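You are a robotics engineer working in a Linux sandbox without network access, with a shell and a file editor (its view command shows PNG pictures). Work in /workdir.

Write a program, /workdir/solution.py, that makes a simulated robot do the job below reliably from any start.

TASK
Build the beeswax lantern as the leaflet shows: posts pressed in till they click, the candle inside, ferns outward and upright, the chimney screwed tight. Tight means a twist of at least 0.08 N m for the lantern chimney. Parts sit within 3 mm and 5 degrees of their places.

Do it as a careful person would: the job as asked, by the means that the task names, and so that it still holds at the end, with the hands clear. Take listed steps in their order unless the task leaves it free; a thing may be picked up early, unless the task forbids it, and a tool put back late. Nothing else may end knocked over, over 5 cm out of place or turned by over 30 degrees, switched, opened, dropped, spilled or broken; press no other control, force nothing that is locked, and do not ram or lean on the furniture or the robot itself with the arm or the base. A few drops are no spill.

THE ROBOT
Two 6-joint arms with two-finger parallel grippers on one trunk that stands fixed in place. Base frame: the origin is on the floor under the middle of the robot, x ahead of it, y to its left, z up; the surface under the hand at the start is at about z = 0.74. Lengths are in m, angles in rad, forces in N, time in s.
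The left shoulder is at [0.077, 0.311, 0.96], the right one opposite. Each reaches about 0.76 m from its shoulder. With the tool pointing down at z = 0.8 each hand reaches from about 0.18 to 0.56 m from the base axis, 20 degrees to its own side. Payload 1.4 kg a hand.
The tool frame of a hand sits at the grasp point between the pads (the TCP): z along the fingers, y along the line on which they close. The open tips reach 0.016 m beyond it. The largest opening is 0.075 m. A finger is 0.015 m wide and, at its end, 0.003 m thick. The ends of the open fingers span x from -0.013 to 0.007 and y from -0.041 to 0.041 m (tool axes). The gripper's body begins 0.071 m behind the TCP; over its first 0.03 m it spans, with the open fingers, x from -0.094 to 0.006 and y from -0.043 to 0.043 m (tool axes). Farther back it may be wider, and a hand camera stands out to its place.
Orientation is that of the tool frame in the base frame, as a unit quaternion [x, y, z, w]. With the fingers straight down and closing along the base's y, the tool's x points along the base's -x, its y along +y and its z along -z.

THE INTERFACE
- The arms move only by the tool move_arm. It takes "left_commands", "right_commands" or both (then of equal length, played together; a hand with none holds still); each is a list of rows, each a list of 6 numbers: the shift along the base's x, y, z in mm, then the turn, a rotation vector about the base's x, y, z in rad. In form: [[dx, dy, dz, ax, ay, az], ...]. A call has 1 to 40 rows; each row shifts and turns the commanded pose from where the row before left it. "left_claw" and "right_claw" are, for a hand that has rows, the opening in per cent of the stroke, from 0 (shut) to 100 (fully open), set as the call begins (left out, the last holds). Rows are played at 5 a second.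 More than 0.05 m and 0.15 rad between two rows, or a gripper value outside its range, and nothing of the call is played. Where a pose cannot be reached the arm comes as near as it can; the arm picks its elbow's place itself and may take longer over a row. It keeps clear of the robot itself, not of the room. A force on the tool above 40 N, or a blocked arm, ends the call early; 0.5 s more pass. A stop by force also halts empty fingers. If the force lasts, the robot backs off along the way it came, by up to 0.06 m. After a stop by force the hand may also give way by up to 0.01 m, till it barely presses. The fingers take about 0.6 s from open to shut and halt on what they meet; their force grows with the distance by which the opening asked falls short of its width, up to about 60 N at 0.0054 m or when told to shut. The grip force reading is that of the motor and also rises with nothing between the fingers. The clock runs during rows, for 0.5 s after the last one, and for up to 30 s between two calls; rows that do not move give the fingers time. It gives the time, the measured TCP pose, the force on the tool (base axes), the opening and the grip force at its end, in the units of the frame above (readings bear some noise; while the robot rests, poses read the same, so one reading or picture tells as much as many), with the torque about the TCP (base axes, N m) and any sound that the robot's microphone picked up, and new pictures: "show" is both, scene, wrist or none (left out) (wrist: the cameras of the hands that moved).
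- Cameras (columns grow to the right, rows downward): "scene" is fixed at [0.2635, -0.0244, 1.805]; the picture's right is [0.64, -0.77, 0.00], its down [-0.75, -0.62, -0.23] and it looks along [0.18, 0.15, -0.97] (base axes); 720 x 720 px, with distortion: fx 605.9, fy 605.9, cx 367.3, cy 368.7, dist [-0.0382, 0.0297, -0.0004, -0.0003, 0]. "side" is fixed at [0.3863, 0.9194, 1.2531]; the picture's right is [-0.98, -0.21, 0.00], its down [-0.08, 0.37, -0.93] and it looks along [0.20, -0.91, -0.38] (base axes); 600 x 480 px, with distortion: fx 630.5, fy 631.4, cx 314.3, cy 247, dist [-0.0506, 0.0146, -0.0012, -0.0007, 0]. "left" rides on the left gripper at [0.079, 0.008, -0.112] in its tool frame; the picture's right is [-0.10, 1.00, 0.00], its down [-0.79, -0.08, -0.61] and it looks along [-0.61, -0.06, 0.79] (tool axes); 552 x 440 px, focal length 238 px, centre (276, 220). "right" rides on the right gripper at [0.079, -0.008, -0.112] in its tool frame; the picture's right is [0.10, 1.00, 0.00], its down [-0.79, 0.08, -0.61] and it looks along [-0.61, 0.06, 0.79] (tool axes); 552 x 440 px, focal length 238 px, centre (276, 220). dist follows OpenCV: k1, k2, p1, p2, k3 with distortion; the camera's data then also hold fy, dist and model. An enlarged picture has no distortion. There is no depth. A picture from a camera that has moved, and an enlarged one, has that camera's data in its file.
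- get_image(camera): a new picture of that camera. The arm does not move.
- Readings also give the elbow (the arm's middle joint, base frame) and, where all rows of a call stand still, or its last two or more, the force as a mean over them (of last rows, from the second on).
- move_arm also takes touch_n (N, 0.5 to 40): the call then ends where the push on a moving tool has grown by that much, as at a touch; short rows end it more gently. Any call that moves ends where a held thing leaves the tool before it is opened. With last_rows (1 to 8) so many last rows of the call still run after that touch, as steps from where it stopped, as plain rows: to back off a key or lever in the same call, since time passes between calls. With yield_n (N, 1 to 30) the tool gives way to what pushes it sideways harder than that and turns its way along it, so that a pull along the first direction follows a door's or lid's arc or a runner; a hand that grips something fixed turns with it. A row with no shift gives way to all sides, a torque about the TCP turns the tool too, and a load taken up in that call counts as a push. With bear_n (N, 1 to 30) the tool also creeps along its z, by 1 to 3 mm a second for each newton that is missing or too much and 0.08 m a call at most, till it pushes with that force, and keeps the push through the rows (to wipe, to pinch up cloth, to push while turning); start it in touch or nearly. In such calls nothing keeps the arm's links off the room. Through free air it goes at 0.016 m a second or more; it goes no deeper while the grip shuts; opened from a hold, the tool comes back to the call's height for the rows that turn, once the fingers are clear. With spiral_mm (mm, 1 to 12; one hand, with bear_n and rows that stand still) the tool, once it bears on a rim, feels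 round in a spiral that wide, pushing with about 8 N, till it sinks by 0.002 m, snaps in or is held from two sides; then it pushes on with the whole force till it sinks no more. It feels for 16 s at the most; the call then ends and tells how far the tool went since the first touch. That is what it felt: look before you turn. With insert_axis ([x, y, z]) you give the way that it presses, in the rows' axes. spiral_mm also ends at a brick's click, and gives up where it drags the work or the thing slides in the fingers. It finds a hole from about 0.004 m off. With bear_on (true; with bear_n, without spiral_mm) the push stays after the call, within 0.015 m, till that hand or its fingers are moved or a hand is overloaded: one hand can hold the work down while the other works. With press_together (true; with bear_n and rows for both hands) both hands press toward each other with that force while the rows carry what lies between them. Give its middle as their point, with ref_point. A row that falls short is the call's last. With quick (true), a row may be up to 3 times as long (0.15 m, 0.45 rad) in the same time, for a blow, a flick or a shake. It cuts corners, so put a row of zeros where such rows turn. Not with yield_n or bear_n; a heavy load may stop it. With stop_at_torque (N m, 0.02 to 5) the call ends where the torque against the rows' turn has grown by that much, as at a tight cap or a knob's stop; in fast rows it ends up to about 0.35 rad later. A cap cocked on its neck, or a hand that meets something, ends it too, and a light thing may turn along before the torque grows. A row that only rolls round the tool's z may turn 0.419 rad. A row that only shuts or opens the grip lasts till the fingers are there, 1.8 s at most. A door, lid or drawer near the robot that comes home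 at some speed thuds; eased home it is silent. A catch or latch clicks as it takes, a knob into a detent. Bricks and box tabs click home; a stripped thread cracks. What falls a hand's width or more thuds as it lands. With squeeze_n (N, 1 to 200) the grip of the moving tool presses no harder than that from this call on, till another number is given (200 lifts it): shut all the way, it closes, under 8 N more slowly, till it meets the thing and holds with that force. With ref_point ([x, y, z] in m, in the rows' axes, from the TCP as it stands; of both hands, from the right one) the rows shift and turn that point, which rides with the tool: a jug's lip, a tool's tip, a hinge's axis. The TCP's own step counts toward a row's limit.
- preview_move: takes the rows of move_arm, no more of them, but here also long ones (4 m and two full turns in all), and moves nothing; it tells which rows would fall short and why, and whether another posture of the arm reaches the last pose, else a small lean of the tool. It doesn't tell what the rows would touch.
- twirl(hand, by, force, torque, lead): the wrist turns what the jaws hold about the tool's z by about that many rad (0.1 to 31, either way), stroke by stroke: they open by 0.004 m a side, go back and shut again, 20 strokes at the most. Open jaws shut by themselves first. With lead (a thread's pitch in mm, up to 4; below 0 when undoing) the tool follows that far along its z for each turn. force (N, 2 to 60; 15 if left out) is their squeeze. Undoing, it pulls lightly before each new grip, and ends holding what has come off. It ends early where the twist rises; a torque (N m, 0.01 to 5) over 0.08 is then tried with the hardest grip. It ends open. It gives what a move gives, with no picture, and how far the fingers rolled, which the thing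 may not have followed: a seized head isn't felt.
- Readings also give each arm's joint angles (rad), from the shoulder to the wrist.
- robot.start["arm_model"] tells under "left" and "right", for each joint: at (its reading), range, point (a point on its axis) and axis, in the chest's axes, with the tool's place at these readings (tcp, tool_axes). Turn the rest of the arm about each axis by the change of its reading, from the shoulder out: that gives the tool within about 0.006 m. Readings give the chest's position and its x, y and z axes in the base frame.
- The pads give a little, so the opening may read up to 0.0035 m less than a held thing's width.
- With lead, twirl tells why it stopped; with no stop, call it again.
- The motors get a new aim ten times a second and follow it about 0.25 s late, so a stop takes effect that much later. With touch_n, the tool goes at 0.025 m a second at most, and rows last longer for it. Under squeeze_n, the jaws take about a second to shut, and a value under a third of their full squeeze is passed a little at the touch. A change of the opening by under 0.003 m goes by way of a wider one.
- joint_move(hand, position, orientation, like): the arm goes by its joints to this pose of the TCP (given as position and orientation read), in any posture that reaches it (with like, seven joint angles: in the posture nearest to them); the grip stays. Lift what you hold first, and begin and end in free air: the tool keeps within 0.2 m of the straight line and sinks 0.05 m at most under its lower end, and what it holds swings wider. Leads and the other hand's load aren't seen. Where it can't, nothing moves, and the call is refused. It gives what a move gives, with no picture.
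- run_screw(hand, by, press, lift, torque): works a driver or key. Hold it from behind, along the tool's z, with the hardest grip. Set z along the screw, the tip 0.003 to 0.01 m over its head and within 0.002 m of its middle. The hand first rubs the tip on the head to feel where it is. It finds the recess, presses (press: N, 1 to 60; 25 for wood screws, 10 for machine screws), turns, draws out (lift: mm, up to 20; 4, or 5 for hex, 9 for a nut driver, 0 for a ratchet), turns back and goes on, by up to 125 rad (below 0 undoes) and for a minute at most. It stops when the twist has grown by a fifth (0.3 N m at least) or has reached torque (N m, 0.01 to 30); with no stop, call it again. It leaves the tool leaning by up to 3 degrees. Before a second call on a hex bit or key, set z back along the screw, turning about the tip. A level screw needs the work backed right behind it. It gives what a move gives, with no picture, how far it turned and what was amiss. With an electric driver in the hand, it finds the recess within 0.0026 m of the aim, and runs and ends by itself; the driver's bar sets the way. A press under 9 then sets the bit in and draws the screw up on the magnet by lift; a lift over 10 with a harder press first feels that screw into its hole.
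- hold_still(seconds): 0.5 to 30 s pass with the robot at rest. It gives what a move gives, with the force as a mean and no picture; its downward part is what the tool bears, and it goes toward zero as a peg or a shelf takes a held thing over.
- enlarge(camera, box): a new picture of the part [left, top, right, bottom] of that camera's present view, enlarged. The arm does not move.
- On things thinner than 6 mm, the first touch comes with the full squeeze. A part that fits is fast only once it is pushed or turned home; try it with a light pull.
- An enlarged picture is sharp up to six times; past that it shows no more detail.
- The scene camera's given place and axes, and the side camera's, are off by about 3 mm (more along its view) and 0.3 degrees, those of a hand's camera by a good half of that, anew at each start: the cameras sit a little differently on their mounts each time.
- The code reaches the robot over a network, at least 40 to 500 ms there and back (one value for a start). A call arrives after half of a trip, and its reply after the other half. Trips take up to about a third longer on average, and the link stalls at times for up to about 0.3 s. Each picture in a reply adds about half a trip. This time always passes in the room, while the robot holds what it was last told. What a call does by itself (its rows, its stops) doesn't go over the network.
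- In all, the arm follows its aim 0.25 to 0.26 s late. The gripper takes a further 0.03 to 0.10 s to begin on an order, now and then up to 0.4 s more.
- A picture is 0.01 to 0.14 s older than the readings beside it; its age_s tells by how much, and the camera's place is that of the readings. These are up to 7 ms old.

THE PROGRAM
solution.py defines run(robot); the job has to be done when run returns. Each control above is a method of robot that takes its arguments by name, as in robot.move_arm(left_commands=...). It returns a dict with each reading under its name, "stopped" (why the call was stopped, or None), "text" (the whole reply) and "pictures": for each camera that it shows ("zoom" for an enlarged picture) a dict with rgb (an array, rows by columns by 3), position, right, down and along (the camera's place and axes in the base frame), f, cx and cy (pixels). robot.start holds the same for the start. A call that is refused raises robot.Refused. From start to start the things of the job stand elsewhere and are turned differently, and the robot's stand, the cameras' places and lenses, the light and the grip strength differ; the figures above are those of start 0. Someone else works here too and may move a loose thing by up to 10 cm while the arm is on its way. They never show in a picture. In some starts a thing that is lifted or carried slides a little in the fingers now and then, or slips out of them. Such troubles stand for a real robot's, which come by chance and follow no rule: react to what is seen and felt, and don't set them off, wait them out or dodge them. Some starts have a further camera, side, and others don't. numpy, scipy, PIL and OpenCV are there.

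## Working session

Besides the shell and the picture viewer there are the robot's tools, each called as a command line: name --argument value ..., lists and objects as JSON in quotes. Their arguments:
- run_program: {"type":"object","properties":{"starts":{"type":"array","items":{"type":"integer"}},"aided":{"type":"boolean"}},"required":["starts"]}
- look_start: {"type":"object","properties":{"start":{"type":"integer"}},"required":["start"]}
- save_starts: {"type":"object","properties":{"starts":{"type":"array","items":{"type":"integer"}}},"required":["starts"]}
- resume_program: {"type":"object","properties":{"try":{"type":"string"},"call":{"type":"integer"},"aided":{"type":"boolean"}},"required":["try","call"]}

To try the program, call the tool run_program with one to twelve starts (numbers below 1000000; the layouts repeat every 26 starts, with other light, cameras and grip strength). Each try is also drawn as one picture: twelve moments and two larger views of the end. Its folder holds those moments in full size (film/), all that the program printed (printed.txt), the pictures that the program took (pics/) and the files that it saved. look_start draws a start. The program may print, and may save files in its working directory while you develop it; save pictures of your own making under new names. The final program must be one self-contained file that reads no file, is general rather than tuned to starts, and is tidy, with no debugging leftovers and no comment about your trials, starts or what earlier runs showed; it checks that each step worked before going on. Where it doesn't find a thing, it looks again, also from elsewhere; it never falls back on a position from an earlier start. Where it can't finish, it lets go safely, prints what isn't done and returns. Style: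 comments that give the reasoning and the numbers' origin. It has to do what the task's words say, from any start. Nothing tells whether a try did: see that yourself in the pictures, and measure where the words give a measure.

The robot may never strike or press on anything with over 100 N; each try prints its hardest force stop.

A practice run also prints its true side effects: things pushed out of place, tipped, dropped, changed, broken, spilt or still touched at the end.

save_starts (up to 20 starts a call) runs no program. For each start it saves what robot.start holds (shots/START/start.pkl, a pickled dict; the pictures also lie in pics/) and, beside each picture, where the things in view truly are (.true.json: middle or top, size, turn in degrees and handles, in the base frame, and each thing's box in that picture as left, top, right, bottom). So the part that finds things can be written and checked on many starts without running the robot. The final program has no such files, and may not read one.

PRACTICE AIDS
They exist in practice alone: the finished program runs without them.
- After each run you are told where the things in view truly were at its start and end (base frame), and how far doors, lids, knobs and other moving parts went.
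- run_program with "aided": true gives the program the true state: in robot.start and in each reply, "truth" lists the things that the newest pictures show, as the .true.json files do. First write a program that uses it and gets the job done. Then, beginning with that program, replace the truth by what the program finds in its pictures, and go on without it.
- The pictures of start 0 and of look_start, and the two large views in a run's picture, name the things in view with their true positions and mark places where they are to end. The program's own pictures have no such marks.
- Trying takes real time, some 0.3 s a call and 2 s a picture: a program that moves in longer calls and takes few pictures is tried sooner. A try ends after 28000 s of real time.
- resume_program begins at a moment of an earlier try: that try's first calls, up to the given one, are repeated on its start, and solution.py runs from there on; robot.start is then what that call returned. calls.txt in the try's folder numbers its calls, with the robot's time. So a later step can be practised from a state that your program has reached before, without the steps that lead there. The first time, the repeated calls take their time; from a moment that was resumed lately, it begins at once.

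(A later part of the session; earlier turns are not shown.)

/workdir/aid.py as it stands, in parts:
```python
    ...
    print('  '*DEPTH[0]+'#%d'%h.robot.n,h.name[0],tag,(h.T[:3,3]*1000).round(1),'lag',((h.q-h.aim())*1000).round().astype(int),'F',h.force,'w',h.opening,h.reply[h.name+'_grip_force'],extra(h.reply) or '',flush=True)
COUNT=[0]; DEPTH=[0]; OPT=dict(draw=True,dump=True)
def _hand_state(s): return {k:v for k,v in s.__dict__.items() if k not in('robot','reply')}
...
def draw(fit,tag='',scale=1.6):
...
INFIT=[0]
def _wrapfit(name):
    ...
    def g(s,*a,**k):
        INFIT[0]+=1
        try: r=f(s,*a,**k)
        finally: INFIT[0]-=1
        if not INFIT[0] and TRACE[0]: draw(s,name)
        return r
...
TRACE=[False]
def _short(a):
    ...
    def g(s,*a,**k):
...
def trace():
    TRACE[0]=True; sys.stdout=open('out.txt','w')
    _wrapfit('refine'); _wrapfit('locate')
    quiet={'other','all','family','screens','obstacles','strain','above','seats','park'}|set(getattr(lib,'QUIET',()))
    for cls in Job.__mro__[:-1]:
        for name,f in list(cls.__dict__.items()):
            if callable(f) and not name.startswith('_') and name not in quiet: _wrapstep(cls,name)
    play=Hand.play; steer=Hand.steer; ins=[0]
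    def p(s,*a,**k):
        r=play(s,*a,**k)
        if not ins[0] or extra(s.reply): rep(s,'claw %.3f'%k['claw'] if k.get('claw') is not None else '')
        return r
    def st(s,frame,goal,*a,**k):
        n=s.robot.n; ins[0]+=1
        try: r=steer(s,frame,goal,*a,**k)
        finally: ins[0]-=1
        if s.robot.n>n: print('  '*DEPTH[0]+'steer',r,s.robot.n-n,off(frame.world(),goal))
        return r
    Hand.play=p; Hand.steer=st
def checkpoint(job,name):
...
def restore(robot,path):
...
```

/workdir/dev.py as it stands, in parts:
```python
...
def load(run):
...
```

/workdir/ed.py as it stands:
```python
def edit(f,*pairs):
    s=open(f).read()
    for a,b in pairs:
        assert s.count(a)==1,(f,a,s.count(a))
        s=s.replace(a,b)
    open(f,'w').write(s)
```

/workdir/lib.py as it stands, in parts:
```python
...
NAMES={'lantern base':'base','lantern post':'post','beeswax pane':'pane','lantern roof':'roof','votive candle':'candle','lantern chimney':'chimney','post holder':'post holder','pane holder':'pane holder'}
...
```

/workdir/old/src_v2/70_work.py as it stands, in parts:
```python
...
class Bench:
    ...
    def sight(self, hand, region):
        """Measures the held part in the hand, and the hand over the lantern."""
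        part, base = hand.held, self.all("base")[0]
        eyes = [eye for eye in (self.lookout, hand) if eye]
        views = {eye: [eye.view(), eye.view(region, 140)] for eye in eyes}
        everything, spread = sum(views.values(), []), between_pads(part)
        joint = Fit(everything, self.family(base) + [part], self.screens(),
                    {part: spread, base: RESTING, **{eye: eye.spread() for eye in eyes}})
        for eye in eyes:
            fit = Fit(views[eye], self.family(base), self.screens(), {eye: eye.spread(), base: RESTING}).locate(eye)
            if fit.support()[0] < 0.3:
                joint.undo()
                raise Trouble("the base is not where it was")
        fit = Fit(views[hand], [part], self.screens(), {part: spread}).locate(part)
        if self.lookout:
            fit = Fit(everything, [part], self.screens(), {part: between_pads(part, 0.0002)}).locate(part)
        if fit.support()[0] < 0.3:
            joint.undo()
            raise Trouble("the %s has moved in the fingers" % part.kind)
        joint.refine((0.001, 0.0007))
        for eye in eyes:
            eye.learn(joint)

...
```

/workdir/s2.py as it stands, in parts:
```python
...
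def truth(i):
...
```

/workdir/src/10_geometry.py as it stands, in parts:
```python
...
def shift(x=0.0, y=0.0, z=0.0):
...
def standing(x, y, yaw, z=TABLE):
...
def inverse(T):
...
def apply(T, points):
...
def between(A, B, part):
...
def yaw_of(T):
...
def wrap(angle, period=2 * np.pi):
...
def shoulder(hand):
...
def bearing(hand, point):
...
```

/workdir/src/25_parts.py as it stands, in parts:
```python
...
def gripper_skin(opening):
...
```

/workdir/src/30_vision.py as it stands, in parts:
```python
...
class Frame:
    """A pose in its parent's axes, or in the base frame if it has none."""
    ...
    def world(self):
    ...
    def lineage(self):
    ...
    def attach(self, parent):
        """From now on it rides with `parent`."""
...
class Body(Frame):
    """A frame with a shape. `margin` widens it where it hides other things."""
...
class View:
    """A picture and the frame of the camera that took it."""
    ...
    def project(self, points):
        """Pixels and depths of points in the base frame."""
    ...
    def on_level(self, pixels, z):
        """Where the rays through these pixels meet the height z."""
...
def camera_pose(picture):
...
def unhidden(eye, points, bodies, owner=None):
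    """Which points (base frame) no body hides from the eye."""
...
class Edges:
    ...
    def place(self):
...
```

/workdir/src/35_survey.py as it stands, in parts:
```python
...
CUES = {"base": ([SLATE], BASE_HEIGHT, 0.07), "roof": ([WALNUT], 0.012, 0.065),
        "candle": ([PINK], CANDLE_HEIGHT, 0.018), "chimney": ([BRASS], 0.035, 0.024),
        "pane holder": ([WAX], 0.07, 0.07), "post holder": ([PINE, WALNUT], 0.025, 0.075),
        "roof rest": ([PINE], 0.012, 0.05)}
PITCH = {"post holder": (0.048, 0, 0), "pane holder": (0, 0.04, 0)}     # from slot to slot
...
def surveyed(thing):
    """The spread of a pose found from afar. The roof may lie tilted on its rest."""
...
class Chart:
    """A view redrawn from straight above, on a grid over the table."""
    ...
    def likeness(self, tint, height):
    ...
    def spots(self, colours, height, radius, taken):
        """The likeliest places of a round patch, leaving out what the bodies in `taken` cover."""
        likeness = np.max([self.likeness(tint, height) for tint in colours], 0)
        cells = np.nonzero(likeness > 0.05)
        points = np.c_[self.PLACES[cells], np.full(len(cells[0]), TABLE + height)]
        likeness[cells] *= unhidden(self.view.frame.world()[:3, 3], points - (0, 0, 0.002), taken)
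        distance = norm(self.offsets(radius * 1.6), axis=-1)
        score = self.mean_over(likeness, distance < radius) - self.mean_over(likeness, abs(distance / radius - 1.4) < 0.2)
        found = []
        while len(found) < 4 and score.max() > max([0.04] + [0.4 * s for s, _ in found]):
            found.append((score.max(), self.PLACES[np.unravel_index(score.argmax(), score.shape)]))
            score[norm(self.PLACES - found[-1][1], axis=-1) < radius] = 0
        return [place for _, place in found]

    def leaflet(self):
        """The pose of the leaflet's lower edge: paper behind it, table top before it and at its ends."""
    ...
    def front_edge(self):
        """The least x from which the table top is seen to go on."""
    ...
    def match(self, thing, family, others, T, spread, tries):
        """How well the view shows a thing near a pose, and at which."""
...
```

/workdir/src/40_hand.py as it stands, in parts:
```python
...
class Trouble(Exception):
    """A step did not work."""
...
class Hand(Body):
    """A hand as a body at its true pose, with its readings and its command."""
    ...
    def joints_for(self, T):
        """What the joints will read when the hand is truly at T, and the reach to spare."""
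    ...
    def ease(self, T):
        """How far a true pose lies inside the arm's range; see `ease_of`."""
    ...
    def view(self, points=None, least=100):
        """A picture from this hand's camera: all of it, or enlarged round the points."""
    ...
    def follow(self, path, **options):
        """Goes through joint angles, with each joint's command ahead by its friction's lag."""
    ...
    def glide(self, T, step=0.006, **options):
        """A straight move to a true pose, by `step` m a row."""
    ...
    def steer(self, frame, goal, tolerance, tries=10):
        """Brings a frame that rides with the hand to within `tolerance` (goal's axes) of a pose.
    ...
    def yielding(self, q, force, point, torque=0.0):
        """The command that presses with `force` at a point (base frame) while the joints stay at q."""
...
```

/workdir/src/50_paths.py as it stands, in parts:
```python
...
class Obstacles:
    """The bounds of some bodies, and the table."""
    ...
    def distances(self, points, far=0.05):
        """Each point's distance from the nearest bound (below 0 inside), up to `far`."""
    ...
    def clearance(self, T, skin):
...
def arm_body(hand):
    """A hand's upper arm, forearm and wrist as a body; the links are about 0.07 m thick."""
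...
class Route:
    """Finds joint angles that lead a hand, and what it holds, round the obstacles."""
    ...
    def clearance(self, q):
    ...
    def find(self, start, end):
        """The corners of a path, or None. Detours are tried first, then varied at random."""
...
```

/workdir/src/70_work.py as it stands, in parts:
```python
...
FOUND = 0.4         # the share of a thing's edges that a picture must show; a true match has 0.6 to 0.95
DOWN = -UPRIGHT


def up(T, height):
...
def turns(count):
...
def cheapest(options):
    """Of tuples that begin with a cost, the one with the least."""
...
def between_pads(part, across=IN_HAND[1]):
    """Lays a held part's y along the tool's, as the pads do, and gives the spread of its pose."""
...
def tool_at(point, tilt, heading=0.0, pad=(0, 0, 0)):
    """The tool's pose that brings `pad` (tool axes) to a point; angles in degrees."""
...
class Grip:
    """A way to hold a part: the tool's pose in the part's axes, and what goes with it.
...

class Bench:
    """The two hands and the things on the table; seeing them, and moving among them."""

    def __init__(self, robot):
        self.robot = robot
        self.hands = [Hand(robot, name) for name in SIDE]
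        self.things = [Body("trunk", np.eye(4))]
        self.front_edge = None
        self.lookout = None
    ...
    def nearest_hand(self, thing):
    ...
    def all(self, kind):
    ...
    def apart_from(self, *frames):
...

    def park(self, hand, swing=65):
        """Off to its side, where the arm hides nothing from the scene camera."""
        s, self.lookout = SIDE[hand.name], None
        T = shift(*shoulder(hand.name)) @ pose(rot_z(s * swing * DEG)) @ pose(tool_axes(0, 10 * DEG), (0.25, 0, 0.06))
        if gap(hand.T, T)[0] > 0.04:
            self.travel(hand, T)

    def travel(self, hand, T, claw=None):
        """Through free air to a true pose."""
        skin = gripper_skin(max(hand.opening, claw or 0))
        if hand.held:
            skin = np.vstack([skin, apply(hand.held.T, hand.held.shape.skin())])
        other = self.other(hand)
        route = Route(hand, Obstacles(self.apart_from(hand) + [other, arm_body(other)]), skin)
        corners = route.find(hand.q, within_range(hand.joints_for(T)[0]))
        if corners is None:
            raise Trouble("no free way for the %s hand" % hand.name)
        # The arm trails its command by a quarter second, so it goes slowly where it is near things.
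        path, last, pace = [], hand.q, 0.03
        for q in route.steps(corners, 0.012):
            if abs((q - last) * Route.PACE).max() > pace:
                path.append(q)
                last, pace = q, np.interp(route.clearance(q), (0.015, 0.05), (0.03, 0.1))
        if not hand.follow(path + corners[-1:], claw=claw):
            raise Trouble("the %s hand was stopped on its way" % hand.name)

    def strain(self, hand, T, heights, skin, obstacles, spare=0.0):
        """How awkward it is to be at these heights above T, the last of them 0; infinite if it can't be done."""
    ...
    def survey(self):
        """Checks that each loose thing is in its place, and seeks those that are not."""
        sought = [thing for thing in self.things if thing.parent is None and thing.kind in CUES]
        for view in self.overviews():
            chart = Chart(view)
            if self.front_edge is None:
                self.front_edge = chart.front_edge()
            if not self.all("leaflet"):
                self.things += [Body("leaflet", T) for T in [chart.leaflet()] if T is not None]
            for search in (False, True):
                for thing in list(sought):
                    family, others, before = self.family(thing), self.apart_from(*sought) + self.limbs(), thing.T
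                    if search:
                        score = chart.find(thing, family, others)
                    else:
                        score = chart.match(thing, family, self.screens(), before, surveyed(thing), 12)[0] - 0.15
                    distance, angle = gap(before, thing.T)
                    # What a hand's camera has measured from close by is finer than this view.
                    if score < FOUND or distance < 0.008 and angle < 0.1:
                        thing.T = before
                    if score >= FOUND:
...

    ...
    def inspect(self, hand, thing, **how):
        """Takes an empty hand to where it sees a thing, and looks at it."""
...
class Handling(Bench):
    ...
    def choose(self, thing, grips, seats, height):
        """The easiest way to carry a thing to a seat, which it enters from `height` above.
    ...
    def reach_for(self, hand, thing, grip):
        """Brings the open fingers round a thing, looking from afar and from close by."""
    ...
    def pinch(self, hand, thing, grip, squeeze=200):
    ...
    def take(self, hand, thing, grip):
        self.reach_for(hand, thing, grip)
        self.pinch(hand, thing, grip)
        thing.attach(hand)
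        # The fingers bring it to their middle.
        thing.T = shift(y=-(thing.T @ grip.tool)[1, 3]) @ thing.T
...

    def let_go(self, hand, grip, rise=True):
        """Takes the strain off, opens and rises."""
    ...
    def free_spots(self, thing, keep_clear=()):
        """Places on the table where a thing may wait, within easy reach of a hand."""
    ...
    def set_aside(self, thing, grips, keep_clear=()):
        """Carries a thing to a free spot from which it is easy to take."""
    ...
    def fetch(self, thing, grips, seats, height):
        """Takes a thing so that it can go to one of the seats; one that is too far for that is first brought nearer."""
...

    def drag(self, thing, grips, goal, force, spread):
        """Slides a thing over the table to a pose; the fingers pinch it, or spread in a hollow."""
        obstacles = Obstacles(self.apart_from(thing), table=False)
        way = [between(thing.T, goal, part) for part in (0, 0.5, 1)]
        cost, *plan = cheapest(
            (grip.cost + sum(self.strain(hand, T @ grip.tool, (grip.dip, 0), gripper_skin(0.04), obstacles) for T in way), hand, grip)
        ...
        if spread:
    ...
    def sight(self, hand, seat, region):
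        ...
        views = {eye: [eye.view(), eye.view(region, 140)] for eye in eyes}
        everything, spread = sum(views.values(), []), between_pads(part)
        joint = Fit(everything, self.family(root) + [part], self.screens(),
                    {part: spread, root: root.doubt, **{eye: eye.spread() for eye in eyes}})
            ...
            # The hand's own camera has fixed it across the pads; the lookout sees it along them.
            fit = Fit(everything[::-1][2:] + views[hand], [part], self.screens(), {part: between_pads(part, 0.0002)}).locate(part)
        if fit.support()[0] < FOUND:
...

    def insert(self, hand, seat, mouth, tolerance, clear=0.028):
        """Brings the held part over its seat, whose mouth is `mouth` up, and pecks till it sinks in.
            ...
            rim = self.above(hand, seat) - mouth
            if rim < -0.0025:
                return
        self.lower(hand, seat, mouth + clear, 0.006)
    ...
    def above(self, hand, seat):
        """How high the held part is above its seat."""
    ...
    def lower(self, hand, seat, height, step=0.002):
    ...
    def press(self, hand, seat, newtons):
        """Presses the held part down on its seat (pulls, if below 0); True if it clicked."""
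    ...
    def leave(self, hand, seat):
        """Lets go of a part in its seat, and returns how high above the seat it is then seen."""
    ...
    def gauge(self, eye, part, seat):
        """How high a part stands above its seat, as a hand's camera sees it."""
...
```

View /workdir/v/a.jpg

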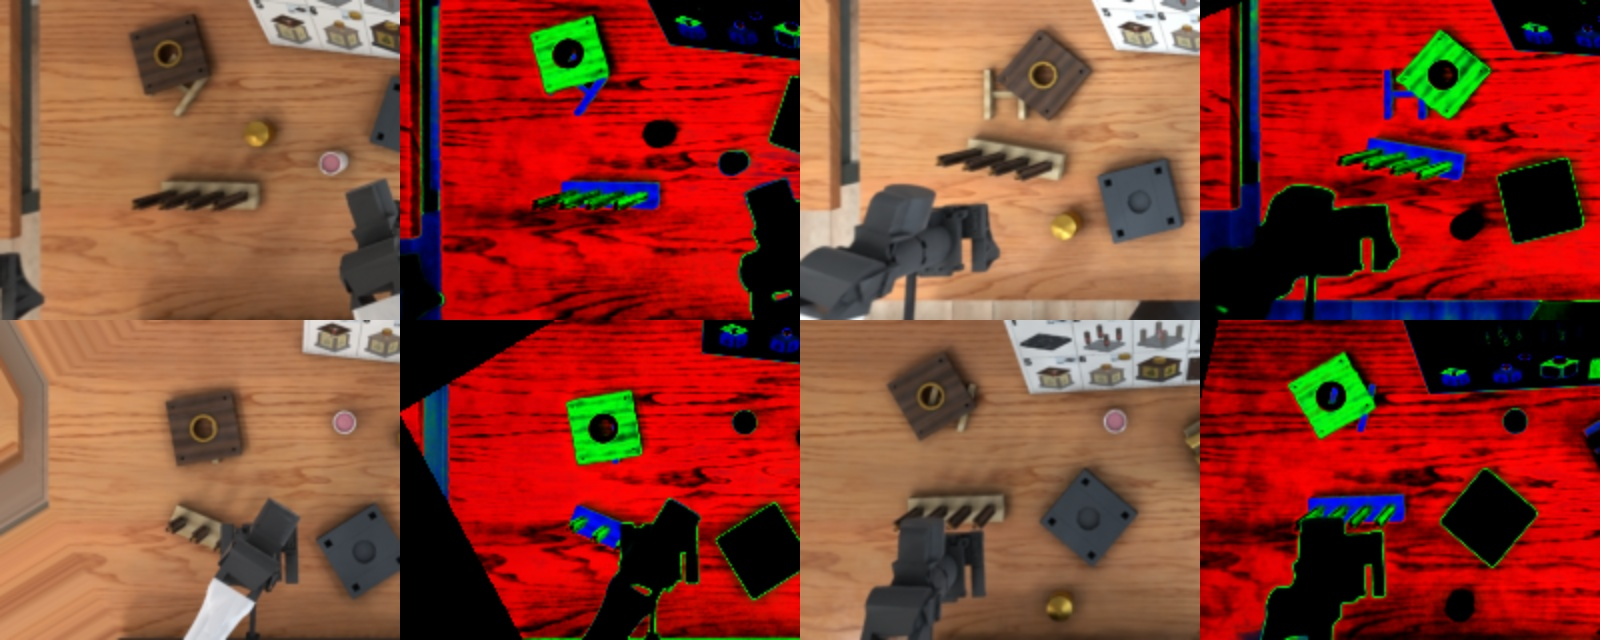

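```bash
cd /workdir; python3 - <<'EOF'
from ed import edit
edit('src/35_survey.py',
('''        points = np.c_[self.PLACES[cells], np.full(len(cells[0]), TABLE + height)]
        likeness[cells] *= unhidden(self.view.frame.world()[:3, 3], points - (0, 0, 0.002), taken)
''','''        pixels = self.view.project(np.c_[self.PLACES[cells], np.full(len(cells[0]), TABLE + height)])[0]
        likeness[cells] *= unhidden(self.view.frame.world()[:3, 3], self.view.on_level(pixels, TABLE), taken)
'''))
edit('src/70_work.py',
('''DOWN = -UPRIGHT
''','''AWKWARD = 2.0       # a way to carry a thing that costs more than this is avoided; see `Bench.strain`
DOWN = -UPRIGHT
'''),
('''class Bench:''','''class Seat(Frame):
    """Where a part may go; `cost` tells how much less it is liked than the best place."""

    def __init__(self, T, parent, cost=0.0):
        super().__init__(T, parent)
        self.cost = cost


class Bench:'''),
('''                    distance, angle = gap(before, thing.T)
''','''                    # The grain of the table top matches the rest's few thin bars more easily.
                    score -= 0.2 * (thing.kind == "roof rest")
                    distance, angle = gap(before, thing.T)
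'''),
('''        everything, spread = sum(views.values(), []), between_pads(part)
''','''        everything, spread = sum(views.values(), []), between_pads(part)
'''),
('fit = Fit(everything[::-1][2:] + views[hand], [part]','fit = Fit(everything, [part]'),
('''            if rim < -0.0025:
''','''            if rim < -min(0.0025, mouth / 2):
'''),
('''    def drag(self, thing, grips, goal, force, spread):
        """Slides a thing over the table to a pose; the fingers pinch it, or spread in a hollow."""
        obstacles = Obstacles(self.apart_from(thing), table=False)
        way = [between(thing.T, goal, part) for part in (0, 0.5, 1)]
''','''    def drag(self, handle, grips, goal, force, spread=None):
        """Slides what `handle` stands in over the table to a pose; the fingers pinch it, or spread in a hollow."""
        thing = handle.lineage()[-1]
        obstacles = Obstacles(self.apart_from(handle), table=False)
        way = [between(thing.T, goal, part) @ inverse(thing.T) @ handle.world() for part in (0, 0.5, 1)]
'''),
('''        self.reach_for(hand, thing, grip)
        if spread:''','''        self.reach_for(hand, handle, grip)
        if spread:'''),
('''            self.pinch(hand, thing, grip)
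        thing.attach(hand)
        for _ in range(4):''','''            self.pinch(hand, handle, grip)
        thing.attach(hand)
        for _ in range(4):'''),
)
EOF
cat > src/80_job.py <<'EOF'
# ---------------------------------------------------------------------------
# The job
# ---------------------------------------------------------------------------
POSTS_TOP = BASE_HEIGHT - TENON + POST_TOP      # above the base's underside
CHIMNEY_HOME = POSTS_TOP + RING_TOP - 0.007     # its drum, 7 mm up, then lies on the roof's ring
THREAD = 0.004                                  # how much higher it stands before it is turned


def well_grips():
    return [Grip(tool_at((0, 0, BASE_HEIGHT + 0.01), tilt, heading), 0.038, 0.02, 0.012, 0, abs(tilt - 12) / 30)
            for tilt in (12, 22, 32, 42) for heading in range(0, 360, 20)]


def post_grips():
    # At 13 degrees of tilt the push runs through the soft wrist joints and does not bend them.
    return [Grip(tool_at((0, 0, POST_TOP - 0.014), tilt), 2 * POST_HALF, 0.032, 0.044, 0.028, abs(tilt - 13) / 30)
            for tilt in (13, 22, 0, 32, 42)]


def candle_grips():
    near = [Grip(tool_at((0, 0, CANDLE_HEIGHT - 0.006), tilt, pad=(-0.003, 0, 0.008)), 2 * CANDLE_RADIUS, 0.058, 0.02, 0.02,
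                 abs(tilt - 18) / 60) for tilt in (18, 10, 26, 34)]
    far = [Grip(tool_at((0, 0, CANDLE_HEIGHT - 0.006), tilt, pad=(-0.003, 0, 0.012)), 2 * CANDLE_RADIUS, 0.062, 0.015, 0.012,
                AWKWARD + tilt / 60) for tilt in (42, 50, 56, 60, 64)]
    return near + far


def pane_grips():
    leans = (10, -0.006), (0, -0.012), (20, 0), (-12, -0.02), (32, 0), (-25, -0.025), (45, -0.015)
    return [Grip(tool_at((along * math.cos(heading * DEG), 0, PANE_HEIGHT - 0.016), tilt, heading), PANE_THICK, 0.02, 0.038, 0.032,
                 abs(tilt - 10) / 50 + abs(along) * 10) for tilt, along in leans for heading in (0, 180)]


def roof_grips():
    """One finger goes into the ring, the other past the edge."""
    width = ROOF_HALF - RING_INNER
    grips = []
    for tilt, side in itertools.product((15, 5, 25, 35, 45, 55), (-1, 1)):
        height = 0.002 + 0.006 * (math.cos(tilt * DEG) + math.sin(tilt * DEG))
        tool = tool_at((0, side * (RING_INNER + width / 2), height), tilt, pad=(-0.003, 0, 0.01))
        grips.append(Grip(tool, width + 0.001, width + 0.014, 0.018, 0.025, abs(tilt - 15) / 60))
    return grips


def chimney_grips():
    near = [Grip(tool_at((0, 0, 0.017), tilt, pad=(-0.003, 0, 0.01)), 2 * CHIMNEY_RADIUS, 0.066, 0.038, 0.02, abs(tilt - 10) / 60)
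            for tilt in (0, 10, 20, 30, 40)]
    far = [Grip(tool_at((0, 0, height), tilt, pad=(-0.003, 0, 0.012)), 2 * CHIMNEY_RADIUS, 0.068, 0.03, 0.012, AWKWARD + tilt / 60)
           for tilt, height in ((47, 0.018), (53, 0.02), (58, 0.034), (61, 0.035))]
    return near + far


GRIPS = {"base": well_grips(), "post": post_grips(), "candle": candle_grips(), "pane": pane_grips(),
         "roof": roof_grips(), "chimney": chimney_grips()}


class Job(Handling):
    def __init__(self, robot):
        super().__init__(robot)
        # Till they are found, the things are thought of as standing under the robot, facing it.
        for kind in CUES:
            thing = Body(kind, standing(0, 0, -90 * DEG, TABLE + 0.006 * (kind == "roof")))
            thing.doubt = surveyed(thing)
            self.things.append(thing)
        for kind, floor in (("post", 0.008), ("pane", 0.006)):
            holder, = self.all(kind + " holder")
            self.things += [Body(kind, shift(*np.multiply(PITCH[holder.kind], k)) @ shift(z=floor), holder) for k in (-1.5, -0.5, 0.5, 1.5)]
        self.base, = self.all("base")
        self.mounted = []

    def look_round(self):
        self.survey()
        for hand in self.hands:
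            self.inspect(hand, self.base)
            self.park(hand)

    def unmounted(self, kind):
        """The parts of a kind that are still to be mounted; one that is in a hand already comes alone."""
        parts = [part for part in self.all(kind) if part not in self.mounted]
        return [part for part in parts if part.parent in self.hands] or parts

    def vacant(self, kind, T):
        """The places that quarter turns of the base bring T to, as far as no part has taken them."""
        taken = [part.T[:2, 3] for part in self.mounted if part.kind == kind]
        return [turn @ T for turn in turns(4) if all(norm((turn @ T)[:2, 3] - p) > 0.01 for p in taken)]

    def site(self):
        """The best pose for the base, its outlines on the way there, and the small things that stand in them.

        Screwing needs the fingers straight down, which they are only within about 0.43 m
        of a shoulder. With a corner toward the hand that sets the panes, that hand turns
        by 45 degrees for each of them.
        """
        setter, poster = (self.nearest_hand(self.all(kind)[0]).name for kind in ("pane holder", "post holder"))
        small = [thing for thing in self.things if thing.kind in ("candle", "chimney", "roof")]
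        fixed = Obstacles(self.apart_from(self.base, *small), table=False)
        each = [Obstacles([thing], table=False) for thing in small]
        skin, options = self.base.shape.skin(0.02), []
        xs = np.arange(max(0.29, self.front_edge + 0.09), 0.45, 0.015)
        for x, y, skew in itertools.product(xs, np.arange(-0.21, 0.22, 0.015), (-12, 0, 12)):
            turn = wrap(bearing(setter, (x, y)) + (45 + skew) * DEG - yaw_of(self.base.T), np.pi / 2)
            cost = (((norm(shoulder(setter)[:2] - (x, y)) - 0.35) / 0.04) ** 2 + (skew / 20) ** 2
                    + max(0, (norm(shoulder(poster)[:2] - (x, y)) - 0.42) / 0.08) ** 2)
            options.append((cost, standing(x, y, yaw_of(self.base.T) + turn)))
        best = (np.inf,)
        for cost, T in sorted(options, key=lambda option: option[0]):
            if cost > best[0]:
                break
            way = [between(self.base.T, T, part) for part in np.linspace(0.2, 1, 9)]
            swept = np.vstack([apply(P, skin) for P in way])
            # The drag strays by up to 0.015 m; round the site the fingers need 0.03 m.
            room = [min(o.distances(swept).min() - 0.015, o.clearance(T, skin) - 0.03) for o in [fixed] + each]
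            in_way = [thing for thing, spare in zip(small, room[1:]) if spare < 0]
            best = cheapest([best, (cost + (min(room[0], 0) / 0.004) ** 2 + 2 * len(in_way), T, way, in_way)])
        return best[1:]

    def bring_base(self):
        """Draws the base to where both hands can work on it; it is too heavy to lift."""
        for _ in range(5):
            goal, way, in_way = self.site()
            distance, angle = gap(self.base.T, goal)
            if distance < 0.025 and angle < 10 * DEG and not in_way:
                return
            if in_way:
                self.set_aside(in_way[0], GRIPS[in_way[0].kind], [Body("base", T) for T in way])
            else:
                self.drag(self.base, GRIPS["base"], goal, force=7.0, spread=0.05)
        raise Trouble("the base does not come to its site")

    def mount(self, part, seats, mouth, tolerance, forces, clear=0.028):
        """Carries a part to a seat and presses it home with growing force; a post has to click."""
        hand, seat = self.fetch(part, GRIPS[part.kind], seats, mouth + clear)
        self.insert(hand, seat, mouth, tolerance, clear)
        self.lower(hand, seat, 0.002, 0.004)
        clicked = any(self.press(hand, seat, newtons) for newtons in forces)
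        if part.kind == "post":
            pressed = self.above(hand, seat)
            self.press(hand, seat, -5)
            if not clicked or self.above(hand, seat) > pressed + 0.003:
                raise Trouble("a post does not hold")
        if abs(self.leave(hand, seat)) > 0.002:
            raise Trouble("the %s is not home" % part.kind)
        self.mounted.append(part)

    def mount_post(self):
        post = self.unmounted("post")[0]
        near = shoulder(self.nearest_hand(post).name)
        # The farthest socket comes first, so that no post stands between the hand and its work.
        socket = max(self.vacant("post", shift(SOCKET_AT, SOCKET_AT, BASE_HEIGHT - TENON)),
                     key=lambda T: norm((self.base.T @ T)[:3, 3] - near))
        seats = [Seat(socket @ turn, self.base) for turn in turns(4)]
        self.mount(post, seats, TENON, (0.0006, 0.0006, 0.0015, 0.012, 0.012, 0.02), (4, 7, 10, 14, 18))

    def mount_candle(self):
        seats = [Seat(turn @ shift(z=BASE_HEIGHT - WELL_DEPTH), self.base) for turn in turns(8)]
        self.mount(self.all("candle")[0], seats, WELL_DEPTH, (0.0006, 0.0006, 0.0015, 0.015, 0.015, 0.05), (3,), clear=0.08)

    def pairing(self):
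        """The cost of the hardest pane's way in the best pairing of panes and sides, and the pairs."""
        panes, sides = self.unmounted("pane"), [Seat(T, self.base) for T in self.vacant("pane", shift(0, -SOCKET_AT, BASE_HEIGHT))]
        costs = np.array([[self.choose(pane, GRIPS["pane"], [side], PANE_HEIGHT + 0.03)[0] for side in sides] for pane in panes])
        order = min(itertools.permutations(range(len(sides)), len(panes)),
                    key=lambda order: np.square(np.minimum(costs[range(len(panes)), order], 99)).sum())
        return costs[range(len(panes)), order].max(), [(pane, sides[k]) for pane, k in zip(panes, order)]

    def mount_pane(self):
        cost, pairs = self.pairing()
        pane, side = pairs[0]
        self.mount(pane, [side], POSTS_TOP - BASE_HEIGHT, (0.0006, 0.0004, 0.0012, 0.025, 0.014, 0.006), (3,))

    def mount_roof(self):
        seats = [Seat(turn @ shift(z=POSTS_TOP), self.base) for turn in turns(4)]
        self.mount(self.all("roof")[0], seats, PIN_TOP - POST_TOP, (0.0008, 0.0008, 0.0012, 0.015, 0.015, 0.01), (3, 6))

    def mount_chimney(self):
        seats = [Seat(turn @ shift(z=CHIMNEY_HOME + THREAD), self.base) for turn in turns(12)]
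        self.mount(self.all("chimney")[0], seats, 0.003, (0.0006, 0.0006, 0.0012, 0.012, 0.012, 0.05), (2,))

    def screw(self):
        """Turns the chimney clockwise, stroke by stroke, till it is tight."""
        chimney, = self.all("chimney")
        hand, grip = self.nearest_hand(self.base), GRIPS["chimney"][0]
        ahead = bearing(hand.name, self.base.T[:3, 3])

        def grasp(angle):
            return standing(*self.base.T[:2, 3], ahead + angle, chimney.world()[2, 3]) @ grip.tool

        chimney.T = inverse(self.base.T) @ grasp(0) @ inverse(grip.tool)
        self.reach_for(hand, chimney, grip)
        angle, tight = 0.0, False
        for _ in range(12):
            hand.follow([hand.joints_for(grasp(a))[0] for a in np.linspace(angle, 0.9, 14)])
            hand.steer(hand, grasp(0.9), (0.0007, 0.0007, 0.001, 0.01, 0.01, 0.05))
            # With this squeeze the pads slip at about 0.4 N m, before the lantern turns on the table.
            self.pinch(hand, chimney, grip, squeeze=10)
            angle, twist = 0.9, 0.0
            while angle > -0.9 and not tight:
                step = 0.2 if twist < 0.11 else 0.03
                hand.follow([hand.yielding(hand.joints_for(grasp(a))[0], DOWN * 1.5, hand.T[:3, 3])
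                             for a in np.linspace(angle, angle - step, 4)[1:]])
                angle, twist = angle - step, hand.reply[hand.name + "_torque"][2]
                # The joints' friction adds up to 0.1 N m to the reading.
                tight = twist > 0.27
            self.let_go(hand, grip, rise=tight)
            if tight:
                break
        self.inspect(self.other(hand), chimney)
        if not tight or self.gauge(self.other(hand), chimney, Seat(shift(z=CHIMNEY_HOME), self.base)) > 0.0015:
            raise Trouble("the chimney is not tight")

    def withdraw(self, hand):
        """Straight up, till the hand and what it holds are clear."""
        obstacles = Obstacles(self.apart_from(hand))
        for _ in range(14):
            if obstacles.clearance(hand.T, self.skin(hand)) > 0.015 or hand.ease(up(hand.T, 0.01)) < 0:
                break
            hand.glide(up(hand.T, 0.01), step=0.004)

    def attempt(self, step):
        for _ in range(4):
            try:
                return step()
            except Trouble as trouble:
                last = trouble
                for hand in self.hands:
                    self.withdraw(hand)
                self.survey()
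        raise last

    def steps(self):
        return ([self.look_round, self.bring_base] + [self.mount_post] * 4 + [self.mount_candle] + [self.mount_pane] * 4
                + [self.mount_roof, self.mount_chimney, self.screw])


def run(robot):
    job = Job(robot)
    try:
        for step in job.steps():
            job.attempt(step)
    except Trouble as trouble:
        print("Not done:", trouble)
    for hand in job.hands:
        job.park(hand)
EOF
python3 - <<'EOF'
import sys; sys.path.insert(0,'/workdir')
from ed import edit
edit('/workdir/src/70_work.py',
('''        skin = gripper_skin(max(hand.opening, claw or 0))
        if hand.held:
            skin = np.vstack([skin, apply(hand.held.T, hand.held.shape.skin())])
        other = self.other(hand)
        route = Route(hand, Obstacles(self.apart_from(hand) + [other, arm_body(other)]), skin)
''','''        other = self.other(hand)
        route = Route(hand, Obstacles(self.apart_from(hand) + [other, arm_body(other)]), self.skin(hand, claw or 0))
'''),
('''    def park(self, hand, swing=65):''','''    def skin(self, hand, opening=0.0):
        """Points all over a hand, opened at least so wide, and over what it holds (tool axes)."""
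        skin = gripper_skin(max(hand.opening, opening))
        return np.vstack([skin, apply(hand.held.T, hand.held.shape.skin())]) if hand.held else skin

    def park(self, hand, swing=65):'''))
EOF
cat > t25.py <<'EOF'
"""offline feasibility"""
from aid import *
import sys
class Fake:
    class Refused(Exception): pass
    def joint_move(s,**k): raise s.Refused()
    def __init__(s,i): s.start=pickle.load(open('/workdir/shots/%d/start.pkl'%i,'rb')); s.n=0
def job(i):
    j=Job(Fake(i)); d={}
    for k in (i%26+26,i%26):
        for x in s2.truth(k): d[NAMES.get(x['name'],x['name'])]=x
    for t in j.things:
        if t.kind in CUES and t.kind in d:
            x=d[t.kind]; t.T=standing(*x['centre'][:2],x['yaw']*DEG,x['centre'][2]-x['size'][2]/2)
    p=j.robot.start['pictures']['scene']; c=Chart(View(p,Frame(camera_pose(p)))); j.front_edge=c.front_edge(); j.things.append(Body('leaflet',c.leaflet()))
    return j
def tilt(g): return np.degrees(np.arccos(-g.tool[2,2]))
def say(r): return 'inf' if r[0]==np.inf else '%.1f%s%d'%(r[0],r[1].name[0],round(tilt(r[2])))
if __name__=='__main__':
  for i in map(int,sys.argv[1:]):
    t0=time.time(); j=job(i); out='%2d '%i
    goal,way,inway=j.site(); out+='site %.2f %.2f %s|'%(*goal[:2,3],[t.kind for t in inway] or '')
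    for t in inway:
        r=j.choose(t,GRIPS[t.kind],j.free_spots(t,[Body('base',T) for T in way]),0.03); out+=' aside '+say(r)
        if len(r)>1: t.T=r[4].T
    ob=Obstacles(j.apart_from(j.base),table=False); w=[between(j.base.T,goal,p) for p in(0,.5,1)]
    out+=' drag '+say(cheapest((g.cost+sum(j.strain(h,T@g.tool,(g.dip,0),gripper_skin(0.04),ob) for T in w),h,g) for h in j.hands for g in GRIPS['base']))
    j.base.T=goal
    def mount(part,seats,mouth,tol,forces,clear=0.028):
        global out
        r=j.choose(part,GRIPS[part.kind],seats,mouth+clear); out+=' '+say(r)
        if r[0]>AWKWARD and part.kind in CUES:
            a=j.choose(part,GRIPS[part.kind],j.free_spots(part),0.03); out+='>'+say(a)
            if len(a)>1:
                part.T=a[4].T; r=j.choose(part,GRIPS[part.kind],seats,mouth+clear); out+='>'+say(r)
        seat=r[4] if len(r)>1 else seats[0]
        part.T,part.parent=seat.T,j.base; j.mounted.append(part)
    j.mount=mount; last=None
    for st in j.steps()[2:-1]:
        if st!=last: out+=' |'+st.__name__[6:8]
        last=st; st()
    print(out,'%.0fs'%(time.time()-t0),flush=True)
EOF
(timeout 560 python3 t25.py $(seq 0 12) > v/o1.txt 2>&1 &) ; timeout 560 python3 t25.py $(seq 13 25) > v/o2.txt 2>&1; sleep 10; cat v/o1.txt v/o2.txt
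```

```text
 0 site 0.30 -0.05 | drag 0.0l12 |po 0.3l13 0.0l13 0.0l13 0.0l13 |ca inf>3.3r56>0.0r18 |pa 0.2r10 0.4r20 0.4r20 0.2r10 |ro 0.1l15 |ch 0.6r30 20s
 1 site 0.30 -0.05 ['chimney']| aside 0.3r10 drag 0.4l22 |po 0.3l13 0.0l13 0.0l13 0.0l13 |ca 0.6r26 |pa 0.3r20 0.2r10 0.4r20 0.2r10 |ro 1.3l45 |ch 0.2r10 17s
 2 site 0.30 -0.05 | drag 0.0l12 |po 0.3l13 0.0l13 0.0l13 0.0l13 |ca 0.4r26 |pa 0.4r10 0.6r10 0.3r20 1.1r32 |ro 0.8l15 |ch 0.3r10 12s
 3 site 0.30 -0.05 | drag 0.0l12 |po 0.3l13 0.0l13 0.0l13 0.0l13 |ca inf>0.5r34>0.0r18 |pa 0.3r20 0.2r10 0.5r10 0.7r10 |ro 0.0l15 |ch 0.3l10 16s
 4 site 0.30 -0.05 | drag 1.0r42 |po 0.3l13 0.0l13 0.0l13 0.0l13 |ca 0.0r18 |pa 0.2r10 0.9r10 0.6r32 inf |ro 0.2l25 |ch 0.2l10 9s
 5 site 0.30 -0.05 | drag 0.1l12 |po 0.3l13 0.0l13 0.0l13 0.0r13 |ca 0.1r26 |pa 0.3r20 0.8r10 0.6r32 inf |ro 0.4l35 |ch 0.2l10 12s
 6 site 0.30 -0.05 | drag 0.0r12 |po 0.3l13 0.0l13 0.0l13 0.0l13 |ca 0.0r18 |pa 0.3r20 0.2r10 0.7r10 0.9r10 |ro inf>inf |ch 0.4r20 11s
 7 site 0.30 -0.05 | drag 0.0l12 |po 0.3l13 0.0l13 0.0l13 0.0l13 |ca 0.0r18 |pa 0.2r10 0.4r20 0.2r10 0.4r20 |ro 0.0l15 |ch 0.2r10 11s
 8 site 0.30 -0.05 | drag 0.0r12 |po 0.3l13 0.0l13 0.0l13 0.0l13 |ca 0.5r26 |pa 0.3r20 0.2r10 0.5r10 0.7r10 |ro 0.6l45 |ch 0.2l10 9s
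 9 site 0.30 -0.05 | drag 0.3r22 |po 0.3l13 0.0l13 0.0l13 0.0l13 |ca 0.0l18 |pa 0.3r20 0.2r10 0.4r10 0.6r10 |ro 0.0l15 |ch 0.5l10 9s
10 site 0.30 -0.05 | drag 0.0r12 |po 0.3l13 0.0l13 0.0l13 0.0l13 |ca 0.8l26 |pa 0.2r10 0.3r10 0.4r20 inf |ro 1.0l25 |ch 0.7r0 11s
11 site 0.32 -0.06 | drag 0.0r12 |po 0.4l22 0.0l13 0.0l13 0.0l13 |ca inf>3.1r50>0.0r18 |pa 0.2r10 0.5r10 0.7r32 inf |ro 0.5l35 |ch 0.3l10 13s
12 site 0.30 -0.05 | drag 0.0r12 |po 0.3l13 0.0l13 0.0l13 0.0l13 |ca 0.0r18 |pa 0.3r10 0.5r20 0.2r10 0.8r20 |ro 0.5l45 |ch 0.6r30 11s
13 site 0.32 -0.06 | drag 0.0r12 |po 0.4l22 0.0l13 0.0l13 0.0l13 |ca inf>inf |pa 0.2r10 0.2r10 inf inf |ro 0.4l35 |ch 0.2l10 14s
14 site 0.30 -0.08 | drag 0.1r12 |po 0.4l22 0.0l13 0.0l13 0.0l13 |ca 0.0r18 |pa 0.3r20 0.2r10 0.4r10 0.5r10 |ro 0.8l35 |ch 0.2l10 10s
15 site 0.32 -0.08 | drag 0.0l12 |po 0.7l32 0.0l13 0.0l13 0.0l13 |ca 0.6r26 |pa 0.3r20 0.2r10 0.4r20 0.2r10 |ro 0.0l15 |ch 0.2r10 12s
16 site 0.30 -0.05 | drag 0.0r12 |po 0.3l13 0.0l13 0.0l13 0.0l13 |ca 0.0r18 |pa 0.2r10 0.4r20 0.5r10 inf |ro 0.5l45 |ch 0.8l40 11s
17 site 0.30 -0.05 | drag 0.0r12 |po 0.3l13 0.0l13 0.0l13 0.0l13 |ca inf>0.9r34>0.0r18 |pa 0.3r20 0.2r10 0.2r10 0.4r20 |ro 0.0l15 |ch 0.2l10 16s
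18 site 0.30 -0.06 | drag 0.0r12 |po 0.3l22 0.0l13 0.0l13 0.0l13 |ca 0.0l18 |pa 0.2r10 0.2r10 0.4r20 0.4r20 |ro 0.0l15 |ch 1.4l40 12s
19 site 0.30 -0.05 | drag 0.0r12 |po 0.3l13 0.0l13 0.0l13 0.0l13 |ca inf>3.0r50>0.0r18 |pa 0.2r10 0.7r10 0.5r20 inf |ro 0.0l15 |ch 3.0l47>3.1l47>0.2l10 21s
20 site 0.37 -0.08 ['candle']| aside 0.3r18 drag 0.7l32 |po 1.0l42 0.3l22 0.2l13 0.0l13 |ca 0.0r18 |pa 0.3r10 0.5r20 0.4r20 0.7r20 |ro 0.4l35 |ch inf>inf 17s
21 site 0.35 -0.11 ['candle']| aside 0.3r18 drag 0.4l22 |po 1.0l42 0.3l22 0.3l22 0.0l13 |ca 0.0r18 |pa 0.4r20 0.4r20 0.2r10 0.4r10 |ro 0.6l45 |ch 0.4l20 12s
22 site 0.32 -0.06 | drag 0.0r12 |po 0.4l22 0.0l13 0.0l13 0.0l13 |ca 0.0r18 |pa 0.3r20 0.1r10 inf inf |ro 0.4l35 |ch 0.8l40 11s
23 site 0.30 -0.05 | drag 0.0r12 |po 0.3l13 0.0l13 0.0l13 0.0l13 |ca 0.0r18 |pa 0.3r20 0.1r10 1.0r10 1.1r10 |ro 0.0l15 |ch 0.2l10 9s
24 site 0.30 -0.05 | drag 0.0l12 |po 0.3l13 0.0l13 0.0l13 0.0l13 |ca 0.0r18 |pa 0.3r10 0.2r10 0.7r20 inf |ro 0.4l35 |ch 0.2l10 9s
25 site 0.30 -0.05 | drag 0.3r22 |po 0.3l13 0.0l13 0.0l13 0.0l13 |ca 0.0r18 |pa 0.3r20 0.1r10 inf inf |ro inf>inf |ch 0.2l10 11s
```

```bash
cd /workdir
python3 - <<'EOF'
from ed import edit
edit('aid.py',("quiet={'other','all','family','screens','obstacles','strain','above','seats','park'}","quiet={'other','all','family','screens','obstacles','strain','above','seats','park','apart_from','limbs','skin','nearest_hand','overviews','unmounted','vacant','steps','free_spots','choose'}"),
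("OPT=dict(draw=True,dump=True)","OPT=dict(draw=True,dump=True,mute=0)"),
("        if not INFIT[0] and TRACE[0]: draw(s,name)","        if not INFIT[0] and TRACE[0] and not OPT['mute']: draw(s,name)"),
("    play=Hand.play; steer","""    find=Chart.find; match=Chart.match
    def fi(s,t,*a):
        OPT['mute']+=1; r=find(s,t,*a); OPT['mute']-=1; print('  '*DEPTH[0]+'FIND',t.kind,round(r,2),_short(t.T),round(yaw_of(t.T)/DEG),flush=True); return r
    def ma(s,t,*a):
        OPT['mute']+=1; r=match(s,t,*a); OPT['mute']-=1
        if not OPT['mute'] and r[0]: print('  '*DEPTH[0]+'MATCH',t.kind,round(r[0],2),_short(t.T),round(yaw_of(t.T)/DEG),flush=True)
        return r
    Chart.find=fi; Chart.match=ma
    play=Hand.play; steer"""))
open('aid.py','a').write('''def devrun(robot,state=None):
    r=Log(robot)
    j=restore(r,state) if state else Job(r)
    try:
        for k,step in enumerate(j.steps()):
            if k<getattr(j,'at',0): continue
            j.at=k
            if k: checkpoint(j,str(k))
            j.attempt(step)
        print('ALL DONE'); print('ALL DONE',r.n,file=sys.__stdout__)
    except Trouble as t: print('GAVE UP',t); print('GAVE UP',step.__name__,t,file=sys.__stdout__)
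    except Exception: traceback.print_exc(file=sys.stdout); sys.stdout.flush(); raise
    for h in j.hands: j.park(h)
    sys.stdout.flush()
''')
EOF
cat > solution.py <<'EOF'
import sys; sys.path.insert(0,'/workdir')
from aid import *
trace()
def run(robot): devrun(robot)
EOF
df -h . | tail -1; du -sh runs
```

```text
/dev/vda        252G  3.1G   79G   4% /
1.3G	runs
```

run_program --starts '[7]'

```text
start 7: the program ran to its end; ended at 1443 s after 877 calls; force stops 2, the hardest at 43 N; side effects: none; picture: runs/027_start7/film.png
truly, at the start (base frame, m): lantern base middle [0.407, -0.05, 0.753], turned -140.0 degrees; votive candle middle [0.489, -0.485, 0.765], turned 82.0 degrees; beeswax pane middle [0.415, -0.369, 0.8], turned -92.0 degrees; beeswax pane middle [0.455, -0.37, 0.8], turned -92.0 degrees; beeswax pane middle [0.495, -0.372, 0.8], turned -92.0 degrees; beeswax pane middle [0.535, -0.374, 0.8], turned -92.0 degrees; lantern roof middle [0.585, 0.275, 0.755], turned -83.0 degrees; lantern post middle [0.386, 0.283, 0.814], turned -105.0 degrees; lantern post middle [0.374, 0.237, 0.814], turned -105.0 degrees; lantern post middle [0.361, 0.19, 0.814], turned -105.0 degrees; lantern post middle [0.349, 0.144, 0.814], turned -105.0 degrees; lantern chimney middle [0.394, -0.198, 0.762], turned 166.0 degrees; post holder middle [0.367, 0.213, 0.75], turned -105.0 degrees; pane holder middle [0.475, -0.371, 0.753], turned -92.0 degrees; roof rest middle [0.515, 0.231, 0.746], turned -58.0 degrees; leaflet middle [0.686, -0.08, 0.873], turned -99.0 degrees
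truly, at the end (base frame, m): lantern base middle [0.317, -0.049, 0.753], turned -177.0 degrees; beeswax pane middle [0.319, -0.101, 0.82], turned 4.0 degrees; beeswax pane middle [0.313, 0.003, 0.82], turned -177.0 degrees; beeswax pane middle [0.289, -0.044, 0.878], turned -44.0 degrees; beeswax pane middle [0.368, -0.046, 0.82], turned 94.0 degrees; lantern roof middle [0.317, -0.049, 0.885], turned -87.0 degrees; lantern post middle [0.372, -0.098, 0.82], turned -177.0 degrees; lantern post middle [0.268, -0.104, 0.82], turned -177.0 degrees; lantern post middle [0.366, 0.006, 0.82], turned -177.0 degrees; lantern post middle [0.262, 0.0, 0.82], turned -177.0 degrees; lantern chimney middle [0.394, -0.198, 0.762], turned 166.0 degrees; pane holder middle [0.475, -0.371, 0.753], turned -92.0 degrees
GAVE UP mount_roof the roof is not home
```

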